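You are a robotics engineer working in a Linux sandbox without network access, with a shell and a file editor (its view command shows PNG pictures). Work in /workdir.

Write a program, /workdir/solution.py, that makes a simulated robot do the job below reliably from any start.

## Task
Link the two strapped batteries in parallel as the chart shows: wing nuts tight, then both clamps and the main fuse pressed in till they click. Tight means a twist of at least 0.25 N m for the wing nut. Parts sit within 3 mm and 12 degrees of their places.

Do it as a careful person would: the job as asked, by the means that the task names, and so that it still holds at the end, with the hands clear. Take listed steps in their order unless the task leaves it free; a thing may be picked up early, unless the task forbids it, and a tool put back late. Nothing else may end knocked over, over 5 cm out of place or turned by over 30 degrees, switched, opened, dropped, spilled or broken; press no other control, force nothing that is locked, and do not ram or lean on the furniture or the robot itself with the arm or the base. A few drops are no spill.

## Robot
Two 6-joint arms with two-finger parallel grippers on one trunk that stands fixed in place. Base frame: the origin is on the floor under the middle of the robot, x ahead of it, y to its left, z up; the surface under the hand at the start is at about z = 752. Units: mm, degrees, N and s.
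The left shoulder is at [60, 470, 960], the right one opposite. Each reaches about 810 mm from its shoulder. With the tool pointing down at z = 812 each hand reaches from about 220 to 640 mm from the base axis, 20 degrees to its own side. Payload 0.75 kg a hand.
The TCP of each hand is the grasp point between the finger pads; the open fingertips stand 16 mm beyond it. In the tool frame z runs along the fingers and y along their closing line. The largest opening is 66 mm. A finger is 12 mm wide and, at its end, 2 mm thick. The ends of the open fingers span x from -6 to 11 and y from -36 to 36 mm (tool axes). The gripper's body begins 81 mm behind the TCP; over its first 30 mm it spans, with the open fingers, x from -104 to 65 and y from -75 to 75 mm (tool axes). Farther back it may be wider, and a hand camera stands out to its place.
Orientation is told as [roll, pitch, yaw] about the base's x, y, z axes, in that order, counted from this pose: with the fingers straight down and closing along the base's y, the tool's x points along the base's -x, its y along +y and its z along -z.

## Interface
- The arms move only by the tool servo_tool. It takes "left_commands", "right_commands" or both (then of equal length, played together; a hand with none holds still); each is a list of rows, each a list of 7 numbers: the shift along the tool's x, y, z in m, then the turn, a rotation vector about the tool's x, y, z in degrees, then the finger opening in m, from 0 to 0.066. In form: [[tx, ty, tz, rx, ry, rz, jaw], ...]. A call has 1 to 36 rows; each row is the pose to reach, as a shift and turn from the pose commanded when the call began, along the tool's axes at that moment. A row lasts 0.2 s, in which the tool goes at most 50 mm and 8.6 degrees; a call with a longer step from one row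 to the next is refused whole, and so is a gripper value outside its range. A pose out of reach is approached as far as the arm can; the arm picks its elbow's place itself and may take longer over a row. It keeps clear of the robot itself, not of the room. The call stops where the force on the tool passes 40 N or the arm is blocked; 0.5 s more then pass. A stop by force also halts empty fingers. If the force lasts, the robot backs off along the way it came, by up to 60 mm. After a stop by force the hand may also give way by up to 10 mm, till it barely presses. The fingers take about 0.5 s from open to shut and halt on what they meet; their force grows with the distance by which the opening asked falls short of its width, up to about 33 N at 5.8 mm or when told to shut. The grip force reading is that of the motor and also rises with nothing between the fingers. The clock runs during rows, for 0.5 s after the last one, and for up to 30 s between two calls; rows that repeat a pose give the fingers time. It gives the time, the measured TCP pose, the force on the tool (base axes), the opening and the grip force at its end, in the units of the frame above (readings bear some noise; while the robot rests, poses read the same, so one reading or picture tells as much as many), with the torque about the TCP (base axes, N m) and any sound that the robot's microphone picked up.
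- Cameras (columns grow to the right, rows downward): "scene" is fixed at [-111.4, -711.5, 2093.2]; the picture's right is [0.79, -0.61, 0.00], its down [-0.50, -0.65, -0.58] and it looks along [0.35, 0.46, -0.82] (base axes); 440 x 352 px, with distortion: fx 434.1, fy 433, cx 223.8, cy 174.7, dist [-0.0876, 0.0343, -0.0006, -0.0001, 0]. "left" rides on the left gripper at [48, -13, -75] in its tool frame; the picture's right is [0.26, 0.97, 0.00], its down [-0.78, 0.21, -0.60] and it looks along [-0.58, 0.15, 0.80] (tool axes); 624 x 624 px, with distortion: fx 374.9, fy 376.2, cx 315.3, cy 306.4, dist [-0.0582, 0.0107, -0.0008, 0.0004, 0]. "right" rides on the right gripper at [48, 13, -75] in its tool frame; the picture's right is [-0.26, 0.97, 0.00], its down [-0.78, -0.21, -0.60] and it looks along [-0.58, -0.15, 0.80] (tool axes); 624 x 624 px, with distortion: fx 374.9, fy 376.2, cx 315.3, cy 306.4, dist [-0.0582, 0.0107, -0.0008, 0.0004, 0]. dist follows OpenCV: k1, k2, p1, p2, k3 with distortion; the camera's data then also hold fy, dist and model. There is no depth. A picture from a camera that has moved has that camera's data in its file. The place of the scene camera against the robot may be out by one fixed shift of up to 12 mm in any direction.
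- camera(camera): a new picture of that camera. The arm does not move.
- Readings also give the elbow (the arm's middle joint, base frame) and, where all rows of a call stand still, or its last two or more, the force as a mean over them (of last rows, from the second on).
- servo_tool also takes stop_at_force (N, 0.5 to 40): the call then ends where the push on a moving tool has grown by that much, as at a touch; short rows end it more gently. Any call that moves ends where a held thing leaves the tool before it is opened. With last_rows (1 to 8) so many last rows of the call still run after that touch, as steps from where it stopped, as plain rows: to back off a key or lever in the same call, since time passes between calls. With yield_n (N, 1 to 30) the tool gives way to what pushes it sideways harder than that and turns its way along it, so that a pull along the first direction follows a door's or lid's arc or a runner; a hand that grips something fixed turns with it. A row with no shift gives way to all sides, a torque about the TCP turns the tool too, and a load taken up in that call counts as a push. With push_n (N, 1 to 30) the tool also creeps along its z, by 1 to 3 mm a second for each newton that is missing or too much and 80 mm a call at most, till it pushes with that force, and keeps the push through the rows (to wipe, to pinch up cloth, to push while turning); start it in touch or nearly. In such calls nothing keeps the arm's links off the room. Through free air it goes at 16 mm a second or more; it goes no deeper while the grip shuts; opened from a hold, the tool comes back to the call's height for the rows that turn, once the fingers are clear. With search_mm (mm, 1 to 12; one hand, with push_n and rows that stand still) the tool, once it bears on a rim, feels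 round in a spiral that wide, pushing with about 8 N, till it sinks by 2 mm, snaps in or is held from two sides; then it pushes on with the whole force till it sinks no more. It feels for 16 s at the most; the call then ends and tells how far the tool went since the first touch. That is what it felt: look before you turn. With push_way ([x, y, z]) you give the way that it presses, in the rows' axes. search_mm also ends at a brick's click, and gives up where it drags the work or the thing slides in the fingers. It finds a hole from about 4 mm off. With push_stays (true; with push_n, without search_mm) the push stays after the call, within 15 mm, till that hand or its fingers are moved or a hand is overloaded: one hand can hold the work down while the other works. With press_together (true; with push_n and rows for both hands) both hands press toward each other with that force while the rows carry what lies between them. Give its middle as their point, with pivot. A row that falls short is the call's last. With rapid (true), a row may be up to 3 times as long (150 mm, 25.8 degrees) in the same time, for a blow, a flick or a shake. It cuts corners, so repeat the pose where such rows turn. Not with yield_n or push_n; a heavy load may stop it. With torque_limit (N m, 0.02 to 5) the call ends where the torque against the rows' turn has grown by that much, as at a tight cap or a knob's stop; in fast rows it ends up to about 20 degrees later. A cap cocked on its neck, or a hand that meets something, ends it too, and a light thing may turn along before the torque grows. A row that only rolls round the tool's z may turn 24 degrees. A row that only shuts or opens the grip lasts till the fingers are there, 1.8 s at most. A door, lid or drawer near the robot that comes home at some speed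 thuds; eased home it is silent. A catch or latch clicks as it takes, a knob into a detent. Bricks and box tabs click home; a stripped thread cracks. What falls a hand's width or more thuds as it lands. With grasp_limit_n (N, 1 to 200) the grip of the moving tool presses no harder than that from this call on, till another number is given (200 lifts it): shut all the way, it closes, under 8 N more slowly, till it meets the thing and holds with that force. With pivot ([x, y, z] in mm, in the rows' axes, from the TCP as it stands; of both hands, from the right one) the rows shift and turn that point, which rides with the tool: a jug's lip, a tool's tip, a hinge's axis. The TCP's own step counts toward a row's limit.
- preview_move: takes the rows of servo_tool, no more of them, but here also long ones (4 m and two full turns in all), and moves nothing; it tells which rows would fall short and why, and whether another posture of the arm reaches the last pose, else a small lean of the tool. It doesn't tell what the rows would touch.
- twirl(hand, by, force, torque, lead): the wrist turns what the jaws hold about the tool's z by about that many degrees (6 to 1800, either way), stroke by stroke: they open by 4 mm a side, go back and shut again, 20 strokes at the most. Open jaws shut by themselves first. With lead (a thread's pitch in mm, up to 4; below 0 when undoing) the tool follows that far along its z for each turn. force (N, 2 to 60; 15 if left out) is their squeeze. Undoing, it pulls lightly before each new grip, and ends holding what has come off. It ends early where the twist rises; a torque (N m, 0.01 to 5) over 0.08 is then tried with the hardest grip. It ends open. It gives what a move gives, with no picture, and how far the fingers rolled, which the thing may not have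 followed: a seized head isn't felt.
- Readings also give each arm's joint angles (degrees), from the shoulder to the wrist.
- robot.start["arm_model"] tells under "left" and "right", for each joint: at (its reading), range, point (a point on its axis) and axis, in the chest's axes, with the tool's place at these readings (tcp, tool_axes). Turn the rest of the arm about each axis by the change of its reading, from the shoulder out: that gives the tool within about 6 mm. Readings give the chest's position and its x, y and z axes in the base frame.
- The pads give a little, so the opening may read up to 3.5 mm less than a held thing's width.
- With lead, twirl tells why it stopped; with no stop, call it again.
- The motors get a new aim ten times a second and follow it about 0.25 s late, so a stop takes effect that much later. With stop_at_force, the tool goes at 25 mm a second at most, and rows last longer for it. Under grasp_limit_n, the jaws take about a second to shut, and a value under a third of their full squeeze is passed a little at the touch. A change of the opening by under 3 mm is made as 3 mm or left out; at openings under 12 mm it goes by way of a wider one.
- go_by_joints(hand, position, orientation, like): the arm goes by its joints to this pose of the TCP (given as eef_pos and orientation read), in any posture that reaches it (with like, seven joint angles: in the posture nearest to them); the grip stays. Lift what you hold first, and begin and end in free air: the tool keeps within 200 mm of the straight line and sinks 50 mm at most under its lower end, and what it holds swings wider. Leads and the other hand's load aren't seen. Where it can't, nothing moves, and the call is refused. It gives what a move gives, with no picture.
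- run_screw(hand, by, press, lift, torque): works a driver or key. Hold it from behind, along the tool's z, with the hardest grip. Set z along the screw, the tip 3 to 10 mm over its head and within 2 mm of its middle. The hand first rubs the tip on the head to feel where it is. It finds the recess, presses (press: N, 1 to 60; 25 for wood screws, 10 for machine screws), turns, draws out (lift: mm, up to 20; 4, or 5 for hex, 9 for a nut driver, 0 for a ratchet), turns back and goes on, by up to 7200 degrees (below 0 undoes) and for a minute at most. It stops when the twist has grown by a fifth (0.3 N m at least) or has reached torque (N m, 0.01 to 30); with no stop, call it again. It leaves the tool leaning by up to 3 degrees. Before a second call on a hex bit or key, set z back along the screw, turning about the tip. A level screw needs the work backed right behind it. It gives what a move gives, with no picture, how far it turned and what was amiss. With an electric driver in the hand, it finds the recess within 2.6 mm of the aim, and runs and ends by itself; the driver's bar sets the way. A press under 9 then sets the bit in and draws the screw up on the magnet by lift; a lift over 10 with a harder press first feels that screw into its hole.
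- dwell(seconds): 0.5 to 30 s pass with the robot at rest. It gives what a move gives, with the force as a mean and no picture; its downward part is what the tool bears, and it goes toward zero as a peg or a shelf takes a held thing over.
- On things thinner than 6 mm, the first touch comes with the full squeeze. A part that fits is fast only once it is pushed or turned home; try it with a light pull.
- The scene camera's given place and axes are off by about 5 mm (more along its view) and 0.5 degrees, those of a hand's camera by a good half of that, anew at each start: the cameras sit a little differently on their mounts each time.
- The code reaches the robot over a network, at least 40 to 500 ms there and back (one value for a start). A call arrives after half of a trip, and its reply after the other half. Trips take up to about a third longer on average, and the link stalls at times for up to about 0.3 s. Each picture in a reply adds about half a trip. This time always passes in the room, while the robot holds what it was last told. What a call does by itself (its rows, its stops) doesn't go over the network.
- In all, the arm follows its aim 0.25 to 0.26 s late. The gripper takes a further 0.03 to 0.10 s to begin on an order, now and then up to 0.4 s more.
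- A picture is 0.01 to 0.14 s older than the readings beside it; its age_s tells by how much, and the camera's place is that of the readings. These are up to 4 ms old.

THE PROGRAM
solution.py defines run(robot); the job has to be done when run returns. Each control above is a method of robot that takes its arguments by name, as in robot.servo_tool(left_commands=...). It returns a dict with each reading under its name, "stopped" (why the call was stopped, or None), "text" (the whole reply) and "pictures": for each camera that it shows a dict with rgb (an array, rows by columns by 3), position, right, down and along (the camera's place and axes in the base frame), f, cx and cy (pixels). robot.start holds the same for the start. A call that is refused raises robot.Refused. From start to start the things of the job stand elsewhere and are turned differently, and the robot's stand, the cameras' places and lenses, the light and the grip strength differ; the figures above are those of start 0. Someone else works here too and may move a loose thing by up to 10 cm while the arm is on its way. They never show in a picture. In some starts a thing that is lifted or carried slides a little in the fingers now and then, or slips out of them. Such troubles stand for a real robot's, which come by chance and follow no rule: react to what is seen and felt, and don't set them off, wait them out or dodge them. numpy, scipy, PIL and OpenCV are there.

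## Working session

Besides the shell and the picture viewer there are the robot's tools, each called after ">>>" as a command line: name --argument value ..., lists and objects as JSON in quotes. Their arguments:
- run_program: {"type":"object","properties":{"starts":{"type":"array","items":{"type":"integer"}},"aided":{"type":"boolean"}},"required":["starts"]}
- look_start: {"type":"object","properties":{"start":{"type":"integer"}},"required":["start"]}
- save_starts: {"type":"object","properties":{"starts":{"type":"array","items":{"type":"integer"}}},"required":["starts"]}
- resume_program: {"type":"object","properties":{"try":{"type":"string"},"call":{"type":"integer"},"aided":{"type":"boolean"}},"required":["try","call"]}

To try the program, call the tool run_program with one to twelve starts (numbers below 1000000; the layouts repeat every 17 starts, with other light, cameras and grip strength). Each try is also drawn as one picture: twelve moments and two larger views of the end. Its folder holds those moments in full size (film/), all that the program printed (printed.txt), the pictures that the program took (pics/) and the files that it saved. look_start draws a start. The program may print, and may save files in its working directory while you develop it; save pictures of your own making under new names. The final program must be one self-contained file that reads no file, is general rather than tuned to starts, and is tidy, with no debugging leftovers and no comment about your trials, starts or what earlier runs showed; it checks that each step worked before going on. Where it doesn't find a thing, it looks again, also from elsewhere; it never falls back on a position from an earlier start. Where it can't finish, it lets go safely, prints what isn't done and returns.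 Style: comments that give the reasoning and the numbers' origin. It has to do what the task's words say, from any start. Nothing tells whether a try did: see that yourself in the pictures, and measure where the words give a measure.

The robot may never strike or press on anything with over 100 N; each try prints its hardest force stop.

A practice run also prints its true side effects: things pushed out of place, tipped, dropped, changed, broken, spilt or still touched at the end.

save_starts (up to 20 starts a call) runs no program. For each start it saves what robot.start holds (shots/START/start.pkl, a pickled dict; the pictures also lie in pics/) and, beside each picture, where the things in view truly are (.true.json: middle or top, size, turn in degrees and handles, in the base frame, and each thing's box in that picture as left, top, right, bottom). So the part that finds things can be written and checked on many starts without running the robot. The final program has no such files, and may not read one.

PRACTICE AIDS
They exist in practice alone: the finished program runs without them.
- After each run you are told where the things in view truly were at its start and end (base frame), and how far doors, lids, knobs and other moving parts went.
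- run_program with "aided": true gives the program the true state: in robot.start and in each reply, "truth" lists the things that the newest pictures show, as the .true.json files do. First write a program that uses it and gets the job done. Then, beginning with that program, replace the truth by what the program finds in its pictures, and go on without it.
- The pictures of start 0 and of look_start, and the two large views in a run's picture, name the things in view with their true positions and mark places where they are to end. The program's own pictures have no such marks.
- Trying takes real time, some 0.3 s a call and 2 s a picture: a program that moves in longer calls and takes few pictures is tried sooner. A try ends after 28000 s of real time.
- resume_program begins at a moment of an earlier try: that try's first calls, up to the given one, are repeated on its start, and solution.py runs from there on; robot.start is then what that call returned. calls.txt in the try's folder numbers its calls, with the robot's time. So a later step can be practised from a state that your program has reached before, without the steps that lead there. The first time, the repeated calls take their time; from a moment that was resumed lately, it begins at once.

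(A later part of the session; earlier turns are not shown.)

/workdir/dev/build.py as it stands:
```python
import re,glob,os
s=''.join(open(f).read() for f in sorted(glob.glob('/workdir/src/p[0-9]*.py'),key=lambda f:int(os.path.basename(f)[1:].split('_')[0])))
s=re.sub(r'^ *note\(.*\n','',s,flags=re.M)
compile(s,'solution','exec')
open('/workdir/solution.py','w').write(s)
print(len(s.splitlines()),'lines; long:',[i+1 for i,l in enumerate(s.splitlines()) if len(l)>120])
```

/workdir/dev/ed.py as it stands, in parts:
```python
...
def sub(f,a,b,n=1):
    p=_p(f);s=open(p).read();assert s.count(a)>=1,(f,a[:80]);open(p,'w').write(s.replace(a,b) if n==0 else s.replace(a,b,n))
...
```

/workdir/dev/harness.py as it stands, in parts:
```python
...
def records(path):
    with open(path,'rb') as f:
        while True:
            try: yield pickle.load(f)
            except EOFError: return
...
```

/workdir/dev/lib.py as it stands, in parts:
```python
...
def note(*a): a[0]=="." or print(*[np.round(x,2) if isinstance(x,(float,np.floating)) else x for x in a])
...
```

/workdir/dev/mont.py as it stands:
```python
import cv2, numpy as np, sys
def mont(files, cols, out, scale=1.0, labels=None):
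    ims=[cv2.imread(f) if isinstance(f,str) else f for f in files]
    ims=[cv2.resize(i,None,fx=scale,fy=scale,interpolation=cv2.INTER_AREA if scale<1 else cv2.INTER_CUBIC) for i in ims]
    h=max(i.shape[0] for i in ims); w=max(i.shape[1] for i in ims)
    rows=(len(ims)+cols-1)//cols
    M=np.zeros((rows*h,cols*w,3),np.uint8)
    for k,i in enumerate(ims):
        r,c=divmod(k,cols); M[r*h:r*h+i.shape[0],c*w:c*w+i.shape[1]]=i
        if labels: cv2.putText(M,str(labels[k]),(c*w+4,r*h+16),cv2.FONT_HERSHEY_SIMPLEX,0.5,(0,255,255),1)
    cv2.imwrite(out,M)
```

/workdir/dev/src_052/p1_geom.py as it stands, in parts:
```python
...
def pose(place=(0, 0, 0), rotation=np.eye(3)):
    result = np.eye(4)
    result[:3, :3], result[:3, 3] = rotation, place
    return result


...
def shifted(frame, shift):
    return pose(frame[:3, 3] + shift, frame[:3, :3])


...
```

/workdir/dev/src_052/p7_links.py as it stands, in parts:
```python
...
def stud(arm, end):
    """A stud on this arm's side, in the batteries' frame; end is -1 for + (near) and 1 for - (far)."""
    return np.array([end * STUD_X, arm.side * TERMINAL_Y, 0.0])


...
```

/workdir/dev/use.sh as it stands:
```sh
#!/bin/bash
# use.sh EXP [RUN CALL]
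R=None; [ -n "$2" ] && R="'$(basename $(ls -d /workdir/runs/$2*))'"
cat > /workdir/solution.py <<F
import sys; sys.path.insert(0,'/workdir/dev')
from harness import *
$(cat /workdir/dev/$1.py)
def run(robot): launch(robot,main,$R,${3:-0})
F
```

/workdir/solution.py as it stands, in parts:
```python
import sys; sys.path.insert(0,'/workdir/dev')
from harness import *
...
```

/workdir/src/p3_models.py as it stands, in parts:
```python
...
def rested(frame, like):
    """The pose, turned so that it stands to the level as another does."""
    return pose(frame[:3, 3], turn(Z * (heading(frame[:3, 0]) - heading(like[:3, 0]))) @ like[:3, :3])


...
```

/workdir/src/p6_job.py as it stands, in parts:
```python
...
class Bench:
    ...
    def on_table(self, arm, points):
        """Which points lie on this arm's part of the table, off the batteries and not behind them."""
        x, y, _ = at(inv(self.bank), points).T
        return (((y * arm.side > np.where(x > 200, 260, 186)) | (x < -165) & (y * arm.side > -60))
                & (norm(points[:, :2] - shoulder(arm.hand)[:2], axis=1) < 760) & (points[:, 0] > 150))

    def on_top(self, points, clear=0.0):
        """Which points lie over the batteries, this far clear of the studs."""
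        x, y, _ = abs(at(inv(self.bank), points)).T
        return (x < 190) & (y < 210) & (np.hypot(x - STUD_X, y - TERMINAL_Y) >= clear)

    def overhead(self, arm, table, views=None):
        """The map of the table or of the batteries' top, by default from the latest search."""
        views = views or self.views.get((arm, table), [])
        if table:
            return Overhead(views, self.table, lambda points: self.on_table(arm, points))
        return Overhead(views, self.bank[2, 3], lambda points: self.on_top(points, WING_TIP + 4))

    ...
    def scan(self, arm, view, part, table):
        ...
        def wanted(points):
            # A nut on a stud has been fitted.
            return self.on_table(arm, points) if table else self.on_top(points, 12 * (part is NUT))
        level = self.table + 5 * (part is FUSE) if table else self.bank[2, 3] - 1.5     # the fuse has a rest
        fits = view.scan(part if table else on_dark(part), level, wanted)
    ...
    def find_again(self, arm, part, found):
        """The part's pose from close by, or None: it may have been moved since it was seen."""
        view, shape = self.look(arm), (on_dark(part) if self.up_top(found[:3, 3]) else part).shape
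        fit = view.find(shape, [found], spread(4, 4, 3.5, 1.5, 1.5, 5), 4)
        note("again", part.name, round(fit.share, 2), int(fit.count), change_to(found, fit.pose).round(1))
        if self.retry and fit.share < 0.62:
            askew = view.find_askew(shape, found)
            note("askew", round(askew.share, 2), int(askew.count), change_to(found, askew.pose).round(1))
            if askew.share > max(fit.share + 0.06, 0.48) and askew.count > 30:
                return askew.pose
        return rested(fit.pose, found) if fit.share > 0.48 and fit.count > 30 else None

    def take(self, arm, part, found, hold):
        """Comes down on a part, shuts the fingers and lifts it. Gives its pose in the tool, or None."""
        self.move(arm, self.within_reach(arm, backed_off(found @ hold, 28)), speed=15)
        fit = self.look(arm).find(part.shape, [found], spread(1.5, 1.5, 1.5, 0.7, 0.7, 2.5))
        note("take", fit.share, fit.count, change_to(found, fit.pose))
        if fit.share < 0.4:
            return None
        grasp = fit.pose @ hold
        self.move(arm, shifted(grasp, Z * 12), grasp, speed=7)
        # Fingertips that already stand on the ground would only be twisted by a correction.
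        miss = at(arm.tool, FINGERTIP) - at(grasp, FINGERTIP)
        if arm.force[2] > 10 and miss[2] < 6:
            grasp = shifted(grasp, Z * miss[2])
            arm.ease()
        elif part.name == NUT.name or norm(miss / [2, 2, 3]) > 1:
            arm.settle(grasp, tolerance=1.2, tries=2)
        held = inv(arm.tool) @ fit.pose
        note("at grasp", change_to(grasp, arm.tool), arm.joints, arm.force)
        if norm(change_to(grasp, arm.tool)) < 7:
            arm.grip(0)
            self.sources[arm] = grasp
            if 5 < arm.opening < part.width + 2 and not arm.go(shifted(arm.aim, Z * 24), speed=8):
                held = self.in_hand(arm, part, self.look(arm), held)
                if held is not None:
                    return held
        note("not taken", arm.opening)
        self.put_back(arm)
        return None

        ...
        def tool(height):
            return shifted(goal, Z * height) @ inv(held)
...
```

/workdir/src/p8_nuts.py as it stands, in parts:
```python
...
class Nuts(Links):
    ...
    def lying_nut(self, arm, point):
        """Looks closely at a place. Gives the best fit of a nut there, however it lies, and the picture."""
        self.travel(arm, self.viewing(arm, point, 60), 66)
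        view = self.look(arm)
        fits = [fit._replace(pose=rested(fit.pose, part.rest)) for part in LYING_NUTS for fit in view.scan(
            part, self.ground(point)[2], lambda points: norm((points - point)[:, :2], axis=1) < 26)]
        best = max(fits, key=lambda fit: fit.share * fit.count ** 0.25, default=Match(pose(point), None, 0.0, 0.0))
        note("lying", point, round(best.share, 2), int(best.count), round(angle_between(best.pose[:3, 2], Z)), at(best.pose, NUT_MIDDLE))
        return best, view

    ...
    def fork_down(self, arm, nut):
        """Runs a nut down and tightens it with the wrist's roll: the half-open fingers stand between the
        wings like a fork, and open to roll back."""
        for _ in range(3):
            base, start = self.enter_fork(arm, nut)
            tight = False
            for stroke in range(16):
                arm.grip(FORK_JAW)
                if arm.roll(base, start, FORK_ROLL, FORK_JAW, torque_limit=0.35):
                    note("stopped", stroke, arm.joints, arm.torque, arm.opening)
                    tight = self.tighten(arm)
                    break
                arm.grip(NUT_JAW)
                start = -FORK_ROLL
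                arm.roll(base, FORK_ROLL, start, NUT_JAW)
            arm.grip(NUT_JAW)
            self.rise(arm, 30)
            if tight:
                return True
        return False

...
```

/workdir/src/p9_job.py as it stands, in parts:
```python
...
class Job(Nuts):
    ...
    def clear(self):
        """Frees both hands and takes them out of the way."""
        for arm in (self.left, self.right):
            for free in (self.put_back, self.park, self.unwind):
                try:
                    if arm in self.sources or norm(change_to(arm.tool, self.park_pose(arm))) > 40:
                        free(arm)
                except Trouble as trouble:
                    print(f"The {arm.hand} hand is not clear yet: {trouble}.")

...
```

```bash
cd /workdir; cat src/p4*| sed -n 95,300p
```

```text
        """Poses at which the fingers' outline seems to fit."""
        guess, covariance = self.calibration.expect(self._finger_model)
        bare = self.unscreened()
        return [bare.match(self.fingers, [shifted(guess, Z * depth)], 0.6 * covariance + FINGER_NOISE, 2).pose
                for depth in (-8, -4, 0, 4, 8)]

    def finger_match(self, guess):
        """The fingers' fit near a guess, and its worth. The cut-outs in them have edges too, which fit as
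        well 7 mm farther off; but only the true outline has the light room beside it."""
        bare = self.unscreened()
        found = bare.refine(self.fingers, guess, guess, 4 * FINGER_NOISE, 2.5)
        _, _, pixels, normals, _ = bare.outline(self.fingers, found.pose)
        u, v = np.clip(np.rint(pixels + 4 * normals), 0, self.size - 1).astype(int).T
        return found, found.share * (self.channels[v, u, 0] ** 2).sum() / max(len(u), 1)

    def unscreened(self):
        bare = copy(self)
        bare.screens = []
        return bare

    def learn_fingers(self, found):
        """Takes the camera's seat from the fingers' outline."""
        self.calibration.learn(self._finger_model, found, FINGER_NOISE)

    def _bank_model(self, state):
        return inv(self._camera(state)) @ self.calibration.bank(state)

    def bank_match(self):
        guess, covariance = self.calibration.expect(self._bank_model)
        return self.match(BATTERIES, [guess], covariance + 4 * carried(ARM_NOISE, guess[:3, 3]))

    def learn_bank(self, found=None):
        found = found or self.bank_match()
        learnt = (found.share > 0.65 and found.count > 20 and self.calibration.learn(
            self._bank_model, found, carried(ARM_NOISE, found.pose[:3, 3])))
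        self._place()
        return learnt

    def find(self, shape, guesses, covariance, keep=3):
        """Fits a shape near guesses in the base frame; the match's pose is in the base frame too."""
        back = inv(self.camera)
        found = self.match(shape, [back @ guess for guess in guesses], in_axes(covariance, back[:3, :3]), keep)
        return found._replace(pose=self.camera @ found.pose,
                              information=in_axes(found.information, self.camera[:3, :3]))

    def find_askew(self, shape, guess):
        """Fits a shape that may lie on something: a little nearer or farther, and sloping."""
        ray = guess[:3, 3] - self.camera[:3, 3]
        ray /= max(-ray[2], 0.3 * norm(ray))
        guesses = [turned_about(shifted(guess, ray * depth), guess[:3, 3], guess[:3, 1] * slope)
                   for depth in (0, -10, 10) for slope in (0, -12, 12)]
        return self.find(shape, guesses, spread(4, 4, 4, 6, 6, 6), 2)

    def on_level(self, pixels, height):
        """Where the rays through these pixels meet a level plane."""
        rays = self.rays(pixels) @ self.camera[:3, :3].T
        return self.camera[:3, 3] + rays * (height - self.camera[2, 3]) / np.minimum(rays[:, 2:], -1e-3)

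    def mask(self, colour, width=0):
        """The pixels of a colour, judged by hue or against their neighbours, not by the light's strength."""
        r, g, b = cv2.GaussianBlur(self.rgb.astype(np.float32), (0, 0), 1.0).transpose(2, 0, 1)
        if colour == ANY:
            return g >= 0
        if colour == RED:
            return (r > 1.55 * g + 8) & (g - b < 0.25 * (r - b))
        if colour == YELLOW:
            return (g > 1.4 * b + 8) & (r > 0.95 * g) & (r < 1.6 * g)
        window = np.ones((int(width) | 1,) * 2, np.uint8)
        if colour == LIGHT:
            return g > 1.4 * cv2.morphologyEx(g, cv2.MORPH_OPEN, window) + 8
        return g < 0.6 * cv2.morphologyEx(g, cv2.MORPH_CLOSE, window)

    def share_of(self, colour, points):
        """The share of the points in view that show a colour."""
        points = at(inv(self.camera), points)
        u, v = np.rint(self.pixels(points[self.shows(points)])).astype(int).T
        return self.mask(colour)[v, u].sum() / max(len(u), 1)

    def reddened(self, part, frame):
        """Whether what is taken for a dark part is really its red twin."""
        return part.colour == DARK and self.share_of(RED, at(frame, part.inside)) > 0.6

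    def first_bank_match(self):
        """Finds the batteries anywhere in the picture. A brass washer on a red plate is a + stud of
        either battery; the right choice explains the more edges."""
        red, yellow = self.mask(RED), self.mask(YELLOW)
        count, _, stats, centres = cv2.connectedComponentsWithStats(yellow.astype(np.uint8))
        back, bank = inv(self.camera), self.calibration.bank()
        best = Match(back @ bank, np.zeros((6, 6)), 0.0, 0.0)
        for (left, top, width, height, area), centre in zip(stats[1:], centres[1:]):
            around = np.s_[max(0, top - 8):top + height + 8, max(0, left - 8):left + width + 8]
            if area < 40 or red[around].mean() < 0.15:
                continue
            washer = self.on_level(centre, bank[2, 3])[0]
            ray = unit(at(back, washer))
            # Before calibration the camera may lean by 4 degrees, which misjudges the washer's distance.
            doubt = spread(1.5, 1.5, 1.5, 3.5, 3.5, 3.5)
            doubt[:3, :3] += 12.0 ** 2 * np.outer(ray, ray)
            for y in (TERMINAL_Y, -TERMINAL_Y):
                guess = back @ shifted(bank, washer - at(bank, (-STUD_X, y, 0)))
                found = self.match(BATTERIES, [guess], carried(doubt, guess[:3, 3] - at(back, washer)), 4)
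                found = self.refine(BATTERIES, found.pose, found.pose, spread(9, 9, 9, 3, 3, 3), 6)
                if found.share * found.count > best.share * best.count:
                    best = found
        return best

    def scan(self, part, level, wanted, askew=False):
        """Fits of a part that lies on a level, or askew near it, wherever wanted(points) allows; the best first."""
        back, step = inv(self.camera), 2
        scale = self.focal[0] / max(self.camera[2, 3] - level, 120)          # px per mm, roughly
        mask = self.mask(part.colour, (16 if part.colour == LIGHT else 75) * scale)
        rows, columns = np.nonzero(mask[::step, ::step])
        if not len(rows):
            return []
        anchor = at(part.rest, part.inside[0])
        seeds = self.on_level(step * np.c_[columns, rows], level + anchor[2])
        seeds = seeds[np.unique(np.rint(seeds / 2.5), axis=0, return_index=True)[1]]
        seeds = seeds[wanted(seeds) & self.shows(at(back, seeds), 10)]

        def coloured(points):
            u, v = np.moveaxis(np.clip(np.rint(self.pixels(at(back, points))), 0, self.size - 1).astype(int), -1, 0)
            return mask[v, u].sum(-1)

        def wrong_colours(frame, shifts):
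            """A cable may well pass beside a part, so that counts for little."""
            beside = coloured(at(frame, part.outside) + shifts) / max(len(part.outside), 1)
            return (len(part.inside) - coloured(at(frame, part.inside) + shifts)
                    + np.minimum(12 * beside, 1.5) + 12 * np.maximum(beside - 0.4, 0))

        # The outline changes little within 100 mm, so each such tile shares one.
        tiles, tries = np.floor(seeds[:, :2] / 100), []
        for tile in np.unique(tiles, axis=0):
            places = seeds[(tiles == tile).all(1)]
            middle = places[norm(places - places.mean(0), axis=1).argmin()]
            shifts = (places - middle)[:, None]
            for yaw in range(0, part.period, 12):
                frame = upright(middle - turn(Z * yaw) @ anchor, yaw) @ part.rest
                wrong = wrong_colours(frame, shifts)
                likely = np.flatnonzero(wrong < 5)
                _, points, _, normals, kinds = self.outline(part.shape, back @ frame) if len(likely) else [[]] * 5
                if len(points) > 15:
                    some = np.linspace(0, len(points) - 1, 60).astype(int)
                    pixels = self.pixels(at(back, at(frame, points[some]) + shifts[likely]))
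                    merits = self.merit(pixels, normals[some], kinds[some], max(1.5, round(scale))) - 0.15 * wrong[likely]
                    tries += [(merits[k], shifted(frame, shifts[likely[k], 0])) for k in np.argsort(-merits)[:6]]
        spots = []                       # the ten likeliest, each with up to four different turns
        for _, frame in sorted(tries, key=lambda one: -one[0]):
            spot = next((spot for spot in spots if norm(frame[:3, 3] - spot[0][:3, 3]) < 14), None)
            if spot is None:
                spots += [[frame]] * (len(spots) < 10)
            elif len(spot) < 4 and all(norm(change_to(frame, other) / [4, 4, 4, 20, 20, 20]) > 1 for other in spot):
                spot.append(frame)
        doubt = spread(2, 2, 2.5, 2, 2, 7)
        fits = [self.find(part.shape, spot, doubt, 1) for spot in spots]
        if askew:
            fits = [self.find_askew(part.shape, fit.pose) for fit in sorted(fits, key=lambda fit: -fit.share)[:4]]
        fits = [fit._replace(share=fit.share - 0.1 * wrong_colours(fit.pose, 0)) for fit in fits
                if fit.count > 30 and wanted(fit.pose[None, :3, 3])[0]]
        return sorted(fits, key=lambda fit: -fit.share)


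def disc(radius):
    return cv2.getStructuringElement(cv2.MORPH_ELLIPSE, (2 * radius + 1,) * 2)


class Overhead:
    """What some pictures show on a level, mapped from above: where it is taken by something black or
    coloured (or wasn't seen), and where it is rough with the edges of something grey."""
    CORNER, STEP, SIZE = np.array([150, -760]), 1.5, (434, 1014)

    def __init__(self, views, level, wanted):
        self.grid = np.dstack([np.dstack(np.indices(self.SIZE)) * self.STEP + self.CORNER, np.full(self.SIZE, level + 7)])
        inside = wanted(self.grid.reshape(-1, 3))
        count, taken, rough = np.zeros((3, *self.SIZE), np.float32)
        for view in views:
            points, seen = at(inv(view.camera), self.grid.reshape(-1, 3)), inside.copy()
            seen[inside] = view.shows(points[inside])
            seen = seen.reshape(self.SIZE)
            if not seen.any():
                continue
            pixels = view.pixels(points).reshape(*self.SIZE, 2).astype(np.float32)
            logs = np.log(cv2.remap(cv2.GaussianBlur(view.rgb.astype(np.float32), (0, 0), 0.8), pixels, None, 1) + 10)
            r, g, b = (logs - np.median(logs[seen], axis=0)).transpose(2, 0, 1)
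            black = (g < cv2.morphologyEx(g, cv2.MORPH_CLOSE, disc(14)) - 0.55) | (g < -1)
            solid = cv2.morphologyEx(black.astype(np.uint8), cv2.MORPH_OPEN, disc(2)) | (abs(r - b) > 0.25)
            count, taken = count + seen, taken + seen * solid
            rough += (np.hypot(*np.gradient(g)) > 0.05) & (cv2.dilate(solid | ~seen, disc(3)) == 0)
        self.taken, self.rough = np.where(count > 0, taken / np.maximum(count, 1), 1), rough / (count + 0.5)

    def cells(self, points):
        return tuple(np.clip((points[:, :2] - self.CORNER) // self.STEP, 0, np.array(self.SIZE) - 1).astype(int).T)

    def bare(self, points):
        """Which points have nothing within 45 mm."""
        return cv2.blur(self.taken + self.rough, (60, 60))[self.cells(points)] < 0.02

    def specks(self):
        """Rough patches of a wing nut's size, each with its merit. Thin lines are the edges of larger things."""
        rough = cv2.morphologyEx(cv2.GaussianBlur(self.rough, (0, 0), 1.5), cv2.MORPH_OPEN, disc(4))
        merit = cv2.GaussianBlur(rough, (0, 0), 7) - 1.5 * cv2.GaussianBlur(rough, (0, 0), 22)
        peaks = (merit == cv2.dilate(merit, disc(15))) & (merit > 0.02)
        return list(zip(merit[peaks], self.grid[peaks]))
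```

```bash
cd /workdir; cat dev/ed.py; cat dev/all.py; cat src/p7*
```

```text
import glob
def _p(f): return glob.glob('/workdir/src/'+f+'*')[0]
def sub(f,a,b,n=1):
    p=_p(f);s=open(p).read();assert s.count(a)>=1,(f,a[:80]);open(p,'w').write(s.replace(a,b) if n==0 else s.replace(a,b,n))
def cut(f,a,b,new):
    p=_p(f);s=open(p).read();i=s.index(a);j=s.index(b,i) if b else len(s);open(p,'w').write(s[:i]+new+s[j:])
def main(job,r):
    undone=[step[0] for step in dropwhile(lambda step: job.attempt(*step), job.steps())]
    print("Not done: " + "; ".join(undone) + "." if undone else "All done.")


# ------------------------------------------------------------------ the links
# A link is stiff: its rings lie as far apart as the studs, and each lug points 28 degrees off the line
# between them. No arm reaches both batteries' far studs, so each arm fits the ring on its own side.

LUG_SPLAY = 28.0
LINK_SWING = 8.6            # the free ring comes down 30 mm beside its stud, short of the post


def stud(arm, end):
    """A stud on this arm's side, in the batteries' frame; end is -1 for + (near) and 1 for - (far)."""
    return np.array([end * STUD_X, arm.side * TERMINAL_Y, 0.0])


class Links(Bench):
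    def tipped(self, ring, tip):
        """A ring tipped about the line between the link's two studs, which doesn't lift the other ring."""
        return turned_about(ring, ring[:3, 3], -self.bank[:3, 1] * tip)

    def ring_tip(self, arm, goal, hold):
        """How far to tip a ring over its stud, with the strain then. A tipped hand reaches farther, and
        the hole still passes the stud up to 20 degrees."""
        def strain(tip):
            tool = self.tipped(shifted(goal, Z * 14), tip) @ hold
            return self.strain(arm, tool) + (tip / 15) ** 2 + max(12 - self.gap(tool), 0) ** 2 / 25
        return min((strain(tip), tip) for tip in (0, 5, 10, 15))

    def lug_hold(self, arm, found, goal):
        """The hold on a lug that suits both where it lies and where it goes."""
        def hold(tilt, lean):
            # Close to the ring, which then levers little, but 4 mm clear of the neck: that is wider than
            # the barrel and would be pinched at a corner.
            tool = low_hold(0 * X, 0, tilt, lean)
            tool = shifted(tool, X * (23 - at(tool, (FINGER_TIP_X[1], 0, FINGER_TIP_Z))[0]))
            return Hold(tool, self.strain(arm, found @ tool) + self.ring_tip(arm, goal, tool)[0]
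                        + (lean / 15) ** 2 + (tilt / 100) ** 2)
        if angle_between(found[:3, 0], goal[:3, 0]) > 85:       # the link's other end
            return Hold(hold(3, 0).tool, np.inf)
        return easiest(hold(tilt, lean) for tilt in range(3, 53, 4) for lean in (0, -5, 5, -10, 10))

    def ring_goal(self, arm, end, swing):
        """A lug on this arm's stud, with the link swung about that stud toward the posts by an angle."""
        yaw = heading(-self.bank[:3, 1] * arm.side) + (LUG_SPLAY - swing) * arm.side * end
        return upright(at(self.bank, stud(arm, end)), yaw)

    def first_ring(self, arm, lug, end, found=None):
        """Brings the link, and puts the ring by which it is carried on this arm's stud."""
        goal = self.ring_goal(arm, end, LINK_SWING)
        held = self.fetch(arm, lug, lambda found: self.lug_hold(arm, found, goal), found)
        # Its way keeps off the table's and the batteries' edges, over which it would be lost if it slipped.
        inward = X * np.clip(self.bank[0, 3] - 65 - arm.aim[0, 3], 0, 120)
        self.move(arm, self.within_reach(arm, shifted(arm.aim, Z * 80)),
                  self.raised(arm, shifted(arm.aim, inward), LIFTED), speed=25)
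        for shift, height in ((-70 * end * X, LIFTED), (0 * X, 110)):
            held = self.still_held(arm, lug, self.look(arm), held)
            if self.ring_tip(arm, goal, inv(held))[0] > AWKWARD:
                raise Trouble(f"the {lug.name} swung round in the fingers")
            self.move(arm, self.raised(arm, shifted(goal, shift) @ inv(held), height), speed=22)
        self.thread_ring(arm, lug, held, goal, stud(arm, end))
        self.park(arm)

    def free_lug(self, arm, end, swing):
        """The lug on this arm's side of a link that is swung about the other stud toward the posts."""
        pivot = at(self.bank, stud(arm, end) * [1, -1, 1])
        return turned_about(self.ring_goal(arm, end, 0), pivot, Z * swing * arm.side * end)

    def find_free_lug(self, arm, lug, end):
        """Looks along the circle that the free ring can lie on. Gives the lug's pose, or None."""
        hold = self.lug_hold(arm, self.free_lug(arm, end, LINK_SWING), self.ring_goal(arm, end, 0)).tool
        best = None
        for swing in (LINK_SWING / 2, 20, -8):
            self.travel(arm, self.within_reach(arm, backed_off(self.free_lug(arm, end, swing) @ hold, 75)), 66)
            view = self.look(arm)
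            # A cable that was bent on the way shortens the link and turns the lug; or that lies on the stud.
            for bend, height in ((0, 0), (0, 4), (12, 0), (24, 0), (0, STUD_HEIGHT)):
                bent = upright(X * bend + Z * height, bend * arm.side * end)
                guesses = [self.free_lug(arm, end, swing + more) @ bent for more in range(-10, 11, 2)]
                fit = view.find(lug.shape, guesses, spread(3, 3, 2, 3, 3, 5), 2)
                if fit.count > 30 and (best is None or fit.share ** 2 * fit.count > best.share ** 2 * best.count):
                    best = fit
                if best is not None and best.share > 0.65:
                    break
            note("second", swing, best and (best.share, best.count, change_to(self.ring_goal(arm, end, 0), best.pose)))
            if best is not None and best.share > 0.5:
                break
        return levelled(best.pose) if best is not None and best.share > 0.42 else None

    def other_ring(self, arm, lug, end):
        """Puts the free ring of a link on this arm's stud. False if it can't be got at."""
        goal = self.ring_goal(arm, end, 0)
        for _ in range(3):
            found = self.find_free_lug(arm, lug, end)
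            hold = None if found is None else self.lug_hold(arm, found, goal)
            if hold is None or hold.strain > AWKWARD:
                break
            if norm((found[:3, 3] - goal[:3, 3]) / [4, 4, 7]) < 1:         # it has dropped on by itself
                return True
            self.travel(arm, self.within_reach(arm, backed_off(found @ hold.tool, 60)), lug.width + lug.play)
            held = self.take(arm, lug, found, hold.tool)
            if held is not None:
                self.thread_ring(arm, lug, held, goal, stud(arm, end))
                return True
        self.park(arm)
        return False

    def ring_on(self, arm, lug, end):
        """The pose of the lug whose ring is on this arm's stud, or None. It then hides the brass washer."""
        place = stud(arm, end)
        self.travel(arm, self.viewing(arm, at(self.bank, place), 55), 66)
        view = self.look(arm)
        target = at(self.near(view, place), place)
        guesses = [pose(target + Z * height, self.ring_goal(arm, end, swing)[:3, :3])
                   for height in (0, 4) for swing in range(-24, 33, 8)]
        fit = view.find(lug.shape, guesses, spread(1.5, 1.5, 2, 4, 4, 5))
        bare = view.share_of(YELLOW, target + circle(8, 0, range(0, 360, 10)))
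        note("ring on", fit.share, fit.count, fit.pose[:3, 3] - target, bare)
        self.park(arm)
        on = bare < 0.35 and fit.share > 0.3 and norm((fit.pose[:3, 3] - target) / [5, 5, 9]) < 1
        return levelled(fit.pose) if on else None

    def fit_link(self, first, second, colour, end):
        lug = LUGS[colour]
        on = [arm for arm in (first, second) if self.retry and self.ring_on(arm, lug, end) is not None]
        if len(on) == 2:
            return
        if on == [second]:
            first, second = second, first
        elif not on:
            self.first_ring(first, lug, end)
        if not self.other_ring(second, lug, end):
            # The free end has swung out of reach: the link is laid anew.
            self.first_ring(first, lug, end, self.ring_on(first, lug, end))
            self.other_ring(second, lug, end)
        # Lifting the second ring may lever the first one off, so both are looked at.
        if any(self.ring_on(arm, lug, end) is None for arm in (second, first)):
            raise Trouble(f"a {lug.name} is not on its stud")

    def thread_ring(self, arm, lug, held, goal, place):
        """Lowers a held ring over a stud. The hole has 0.6 mm of play, about what the arm can aim for, so
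        the ring is rubbed round on the stud's top under a light press until the camera sees it sink."""
        def tool(height, aside=0 * Z):
            return self.tipped(pose(target + Z * height + aside, goal[:3, :3]), tip) @ inv(held)
        target, tip = goal[:3, 3], self.ring_tip(arm, goal, inv(held))[1]
        self.move(arm, self.within_reach(arm, tool(STUD_HEIGHT + 9)), speed=12)
        for attempt in range(8):
            view = self.look(arm)
            held = self.still_held(arm, lug, view, held)
            target = at(self.near(view, place), place)
            off = at(view.tool @ held, 0 * Z) - target
            note("ring", off, turn_of(view.tool[:3, :3] @ held[:3, :3] @ goal[:3, :3].T), arm.joints, stretch(arm.hand, arm.tool))
            if off[2] < STUD_HEIGHT - 2 and norm(off[:2]) < 2.5:
                break
            if self.ring_tip(arm, goal, inv(held))[0] > AWKWARD:
                raise Trouble(f"the {lug.name} swung round in the fingers")
            self.move(arm, tool(STUD_HEIGHT + 4), speed=6)
            arm.settle(tool(STUD_HEIGHT + 4), held[:3, 3])
            low = STUD_HEIGHT - 4.5 - min(attempt, 4)
            # Across its reach the arm is so soft that a stuck ring needs a much wider lead.
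            oval = turn(Z * bearing(arm, target)) * [1.5 + 0.3 * attempt, 1.5 + 1.5 * min(attempt, 3), 0]
            rubs = [tool(low, oval @ way(angle)) for angle in range(0, 361, 60)]
            arm.go(tool(low + 1), *rubs, tool(low - 1), speed=4, free=False)
        else:
            raise Trouble(f"the {lug.name} would not go over its stud")
        arm.go(tool(1.0 + 0.45 * tip), speed=5, free=False)
        self.let_go(arm, height=30)
```

```bash
cd /workdir; cp -r src dev/src_054; cat > /tmp/e.py <<'F'
import sys; sys.path.insert(0,'/workdir/dev')
from ed import *
sub('p6','''    def overhead(self, arm, table, views=None):''','''    def fitted(self, part, frame):
        """Whether a fit is that of a nut which already sits on a stud."""
        return part.name == NUT.name and self.on_top(frame[None, :3, 3])[0] > self.on_top(frame[None, :3, 3], 12)[0]

    def overhead(self, arm, table, views=None):''')
sub('p6','''            # A nut on a stud has been fitted.
            return self.on_table(arm, points) if table else self.on_top(points, 12 * (part is NUT))
''','''            return self.on_table(arm, points) if table else self.on_top(points, 12 * (part is NUT))
''')
sub('p6','''            if askew.share > max(fit.share + 0.06, 0.48) and askew.count > 30:
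                return askew.pose
        return rested(fit.pose, found) if fit.share > 0.48 and fit.count > 30 else None
''','''            if askew.share > max(fit.share + 0.06, 0.48) and askew.count > 30 and not self.fitted(part, askew.pose):
                return askew.pose
        good = fit.share > 0.48 and fit.count > 30 and not self.fitted(part, fit.pose)
        return rested(fit.pose, found) if good else None
''')
sub('p6','''        if fit.share < 0.4:
            return None
        grasp = fit.pose @ hold''','''        if fit.share < 0.4 or self.fitted(part, fit.pose):
            return None
        grasp = fit.pose @ hold''')
sub('p6','''            if 5 < arm.opening < part.width + 2 and not arm.go(shifted(arm.aim, Z * 24), speed=8):
                held = self.in_hand''','''            gripped = 5 < arm.opening < part.width + 2
            if gripped and not arm.go(shifted(arm.aim, Z * 24), speed=8) and arm.tool[2, 3] > grasp[2, 3] + 7:
                held = self.in_hand''')
sub('p8','''        best = max(fits, key=lambda fit: fit.share * fit.count ** 0.25, default=Match(pose(point), None, 0.0, 0.0))''',
'''        best = max((fit for fit in fits if not self.fitted(NUT, fit.pose)), key=lambda fit: fit.share * fit.count ** 0.25,
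                   default=Match(pose(point), None, 0.0, 0.0))''')
sub('p8','''            for stroke in range(16):''','''            for _ in range(16):''')
sub('p8','''note("stopped", stroke, arm.joints''','''note("stopped", _, arm.joints''')
sub('p9','''            except Trouble as trouble:
                print(f"Trouble with {name}: {trouble}.")''','''            except (Trouble, ValueError, np.linalg.LinAlgError) as trouble:     # the latter two from a hopeless fit
                print(f"Trouble with {name}: {trouble}.")''')
F
python /tmp/e.py; cat > dev/t60.py <<'F'
# lift achieved after each grasp in whole-job runs
from harness import *
out=[]
for run in sorted(glob.glob('/workdir/runs/050*')):
    R=[x for x in records(run+'/log2.pkl')]
    for (n0,_,a0,r0),(n,name,a,r) in zip(R,R[1:]):
        for h in('left','right'):
            rows=(a or {}).get(h+'_commands');p=(a0 or {}).get(h+'_commands')
            if rows and p and len(p)==1 and p[0][6]==0 and len(rows) in(3,4) and rows[-1][6]==0 and len(a)==1 and r0[h+'_gripper_width']>5:
                out.append((round(r[h+'_eef_pos'][2]-r0[h+'_eef_pos'][2],1),r[h+'_gripper_width'],run[-3:],n))
print(len(out),sorted(out)[:10])
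F
cd dev; python t60.py; cd ..; python dev/build.py; python -m pyflakes solution.py 2>&1 | head
```

```text
135 [(10.9, 10.9, 't48', 179), (15.8, 31.1, 't37', 875), (16.2, 11.0, 't46', 166), (16.4, 20.6, 't47', 887), (16.5, 31.0, 't44', 835), (16.8, 10.7, 't47', 164), (16.8, 20.8, 't37', 966), (16.9, 31.0, 't48', 974), (17.7, 20.7, 't45', 1024), (17.7, 31.0, 't43', 905)]
2345 lines; long: [861, 889, 1294, 1367, 1379, 1687, 1918, 2063, 2065, 2212]
python3.13: No module named pyflakes
```

```bash
cd /workdir; dev/use.sh all; cat dev/lib.py | head -20
```

```text
import sys,pickle,glob,json,os
sys.path.insert(0,'/workdir/dev')
for _f in sorted(glob.glob('/workdir/src/p[0-9]*.py'),key=lambda f:int(os.path.basename(f)[1:].split('_')[0])): exec(compile(open(_f).read(),_f,'exec'))
from mont import mont
np.set_printoptions(linewidth=200,suppress=True,precision=2)
CAM=dict(f=374.9,fy=376.2,cx=315.3,cy=306.4,dist=[-0.0582,0.0107,-0.0008,0.0004,0])
def mkpic(bgr): return Picture({**CAM,'rgb':bgr[...,::-1]})
def draw(pic,items,centre=None,half=80,scale=3,gamma=.75):
    im=(255*(pic.rgb[...,::-1]/255.)**gamma).astype(np.uint8)
    if centre is None: c=np.array([312,312]);half=312
    else: c=np.round(centre).astype(int)
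    o=c-half;M=np.array([[scale,0,-o[0]*scale],[0,scale,-o[1]*scale]],float);n=int(2*half*scale)
    im=cv2.warpAffine(im,M,(n,n),flags=cv2.INTER_CUBIC if scale>1 else cv2.INTER_AREA)
    for sh,fr in items:
        _,_,px,nm,kd=pic.outline(sh,fr)
        if not len(px): continue
        off,w=pic.edges(px,nm,kd,2)
        for p,a,b in zip(px,off,w): cv2.circle(im,tuple(np.round((p-o)*scale*16).astype(int)),16 if scale>1.5 else 8,(0,255,0) if abs(a)<1 and b>.2 else (255,0,255),-1,cv2.LINE_AA,4)
    return cv2.rotate(im,cv2.ROTATE_180)
def fit_geometry(build,g0,views,prior,reaches=(8,5,3,2,2),gs=None,verbose=True):
```

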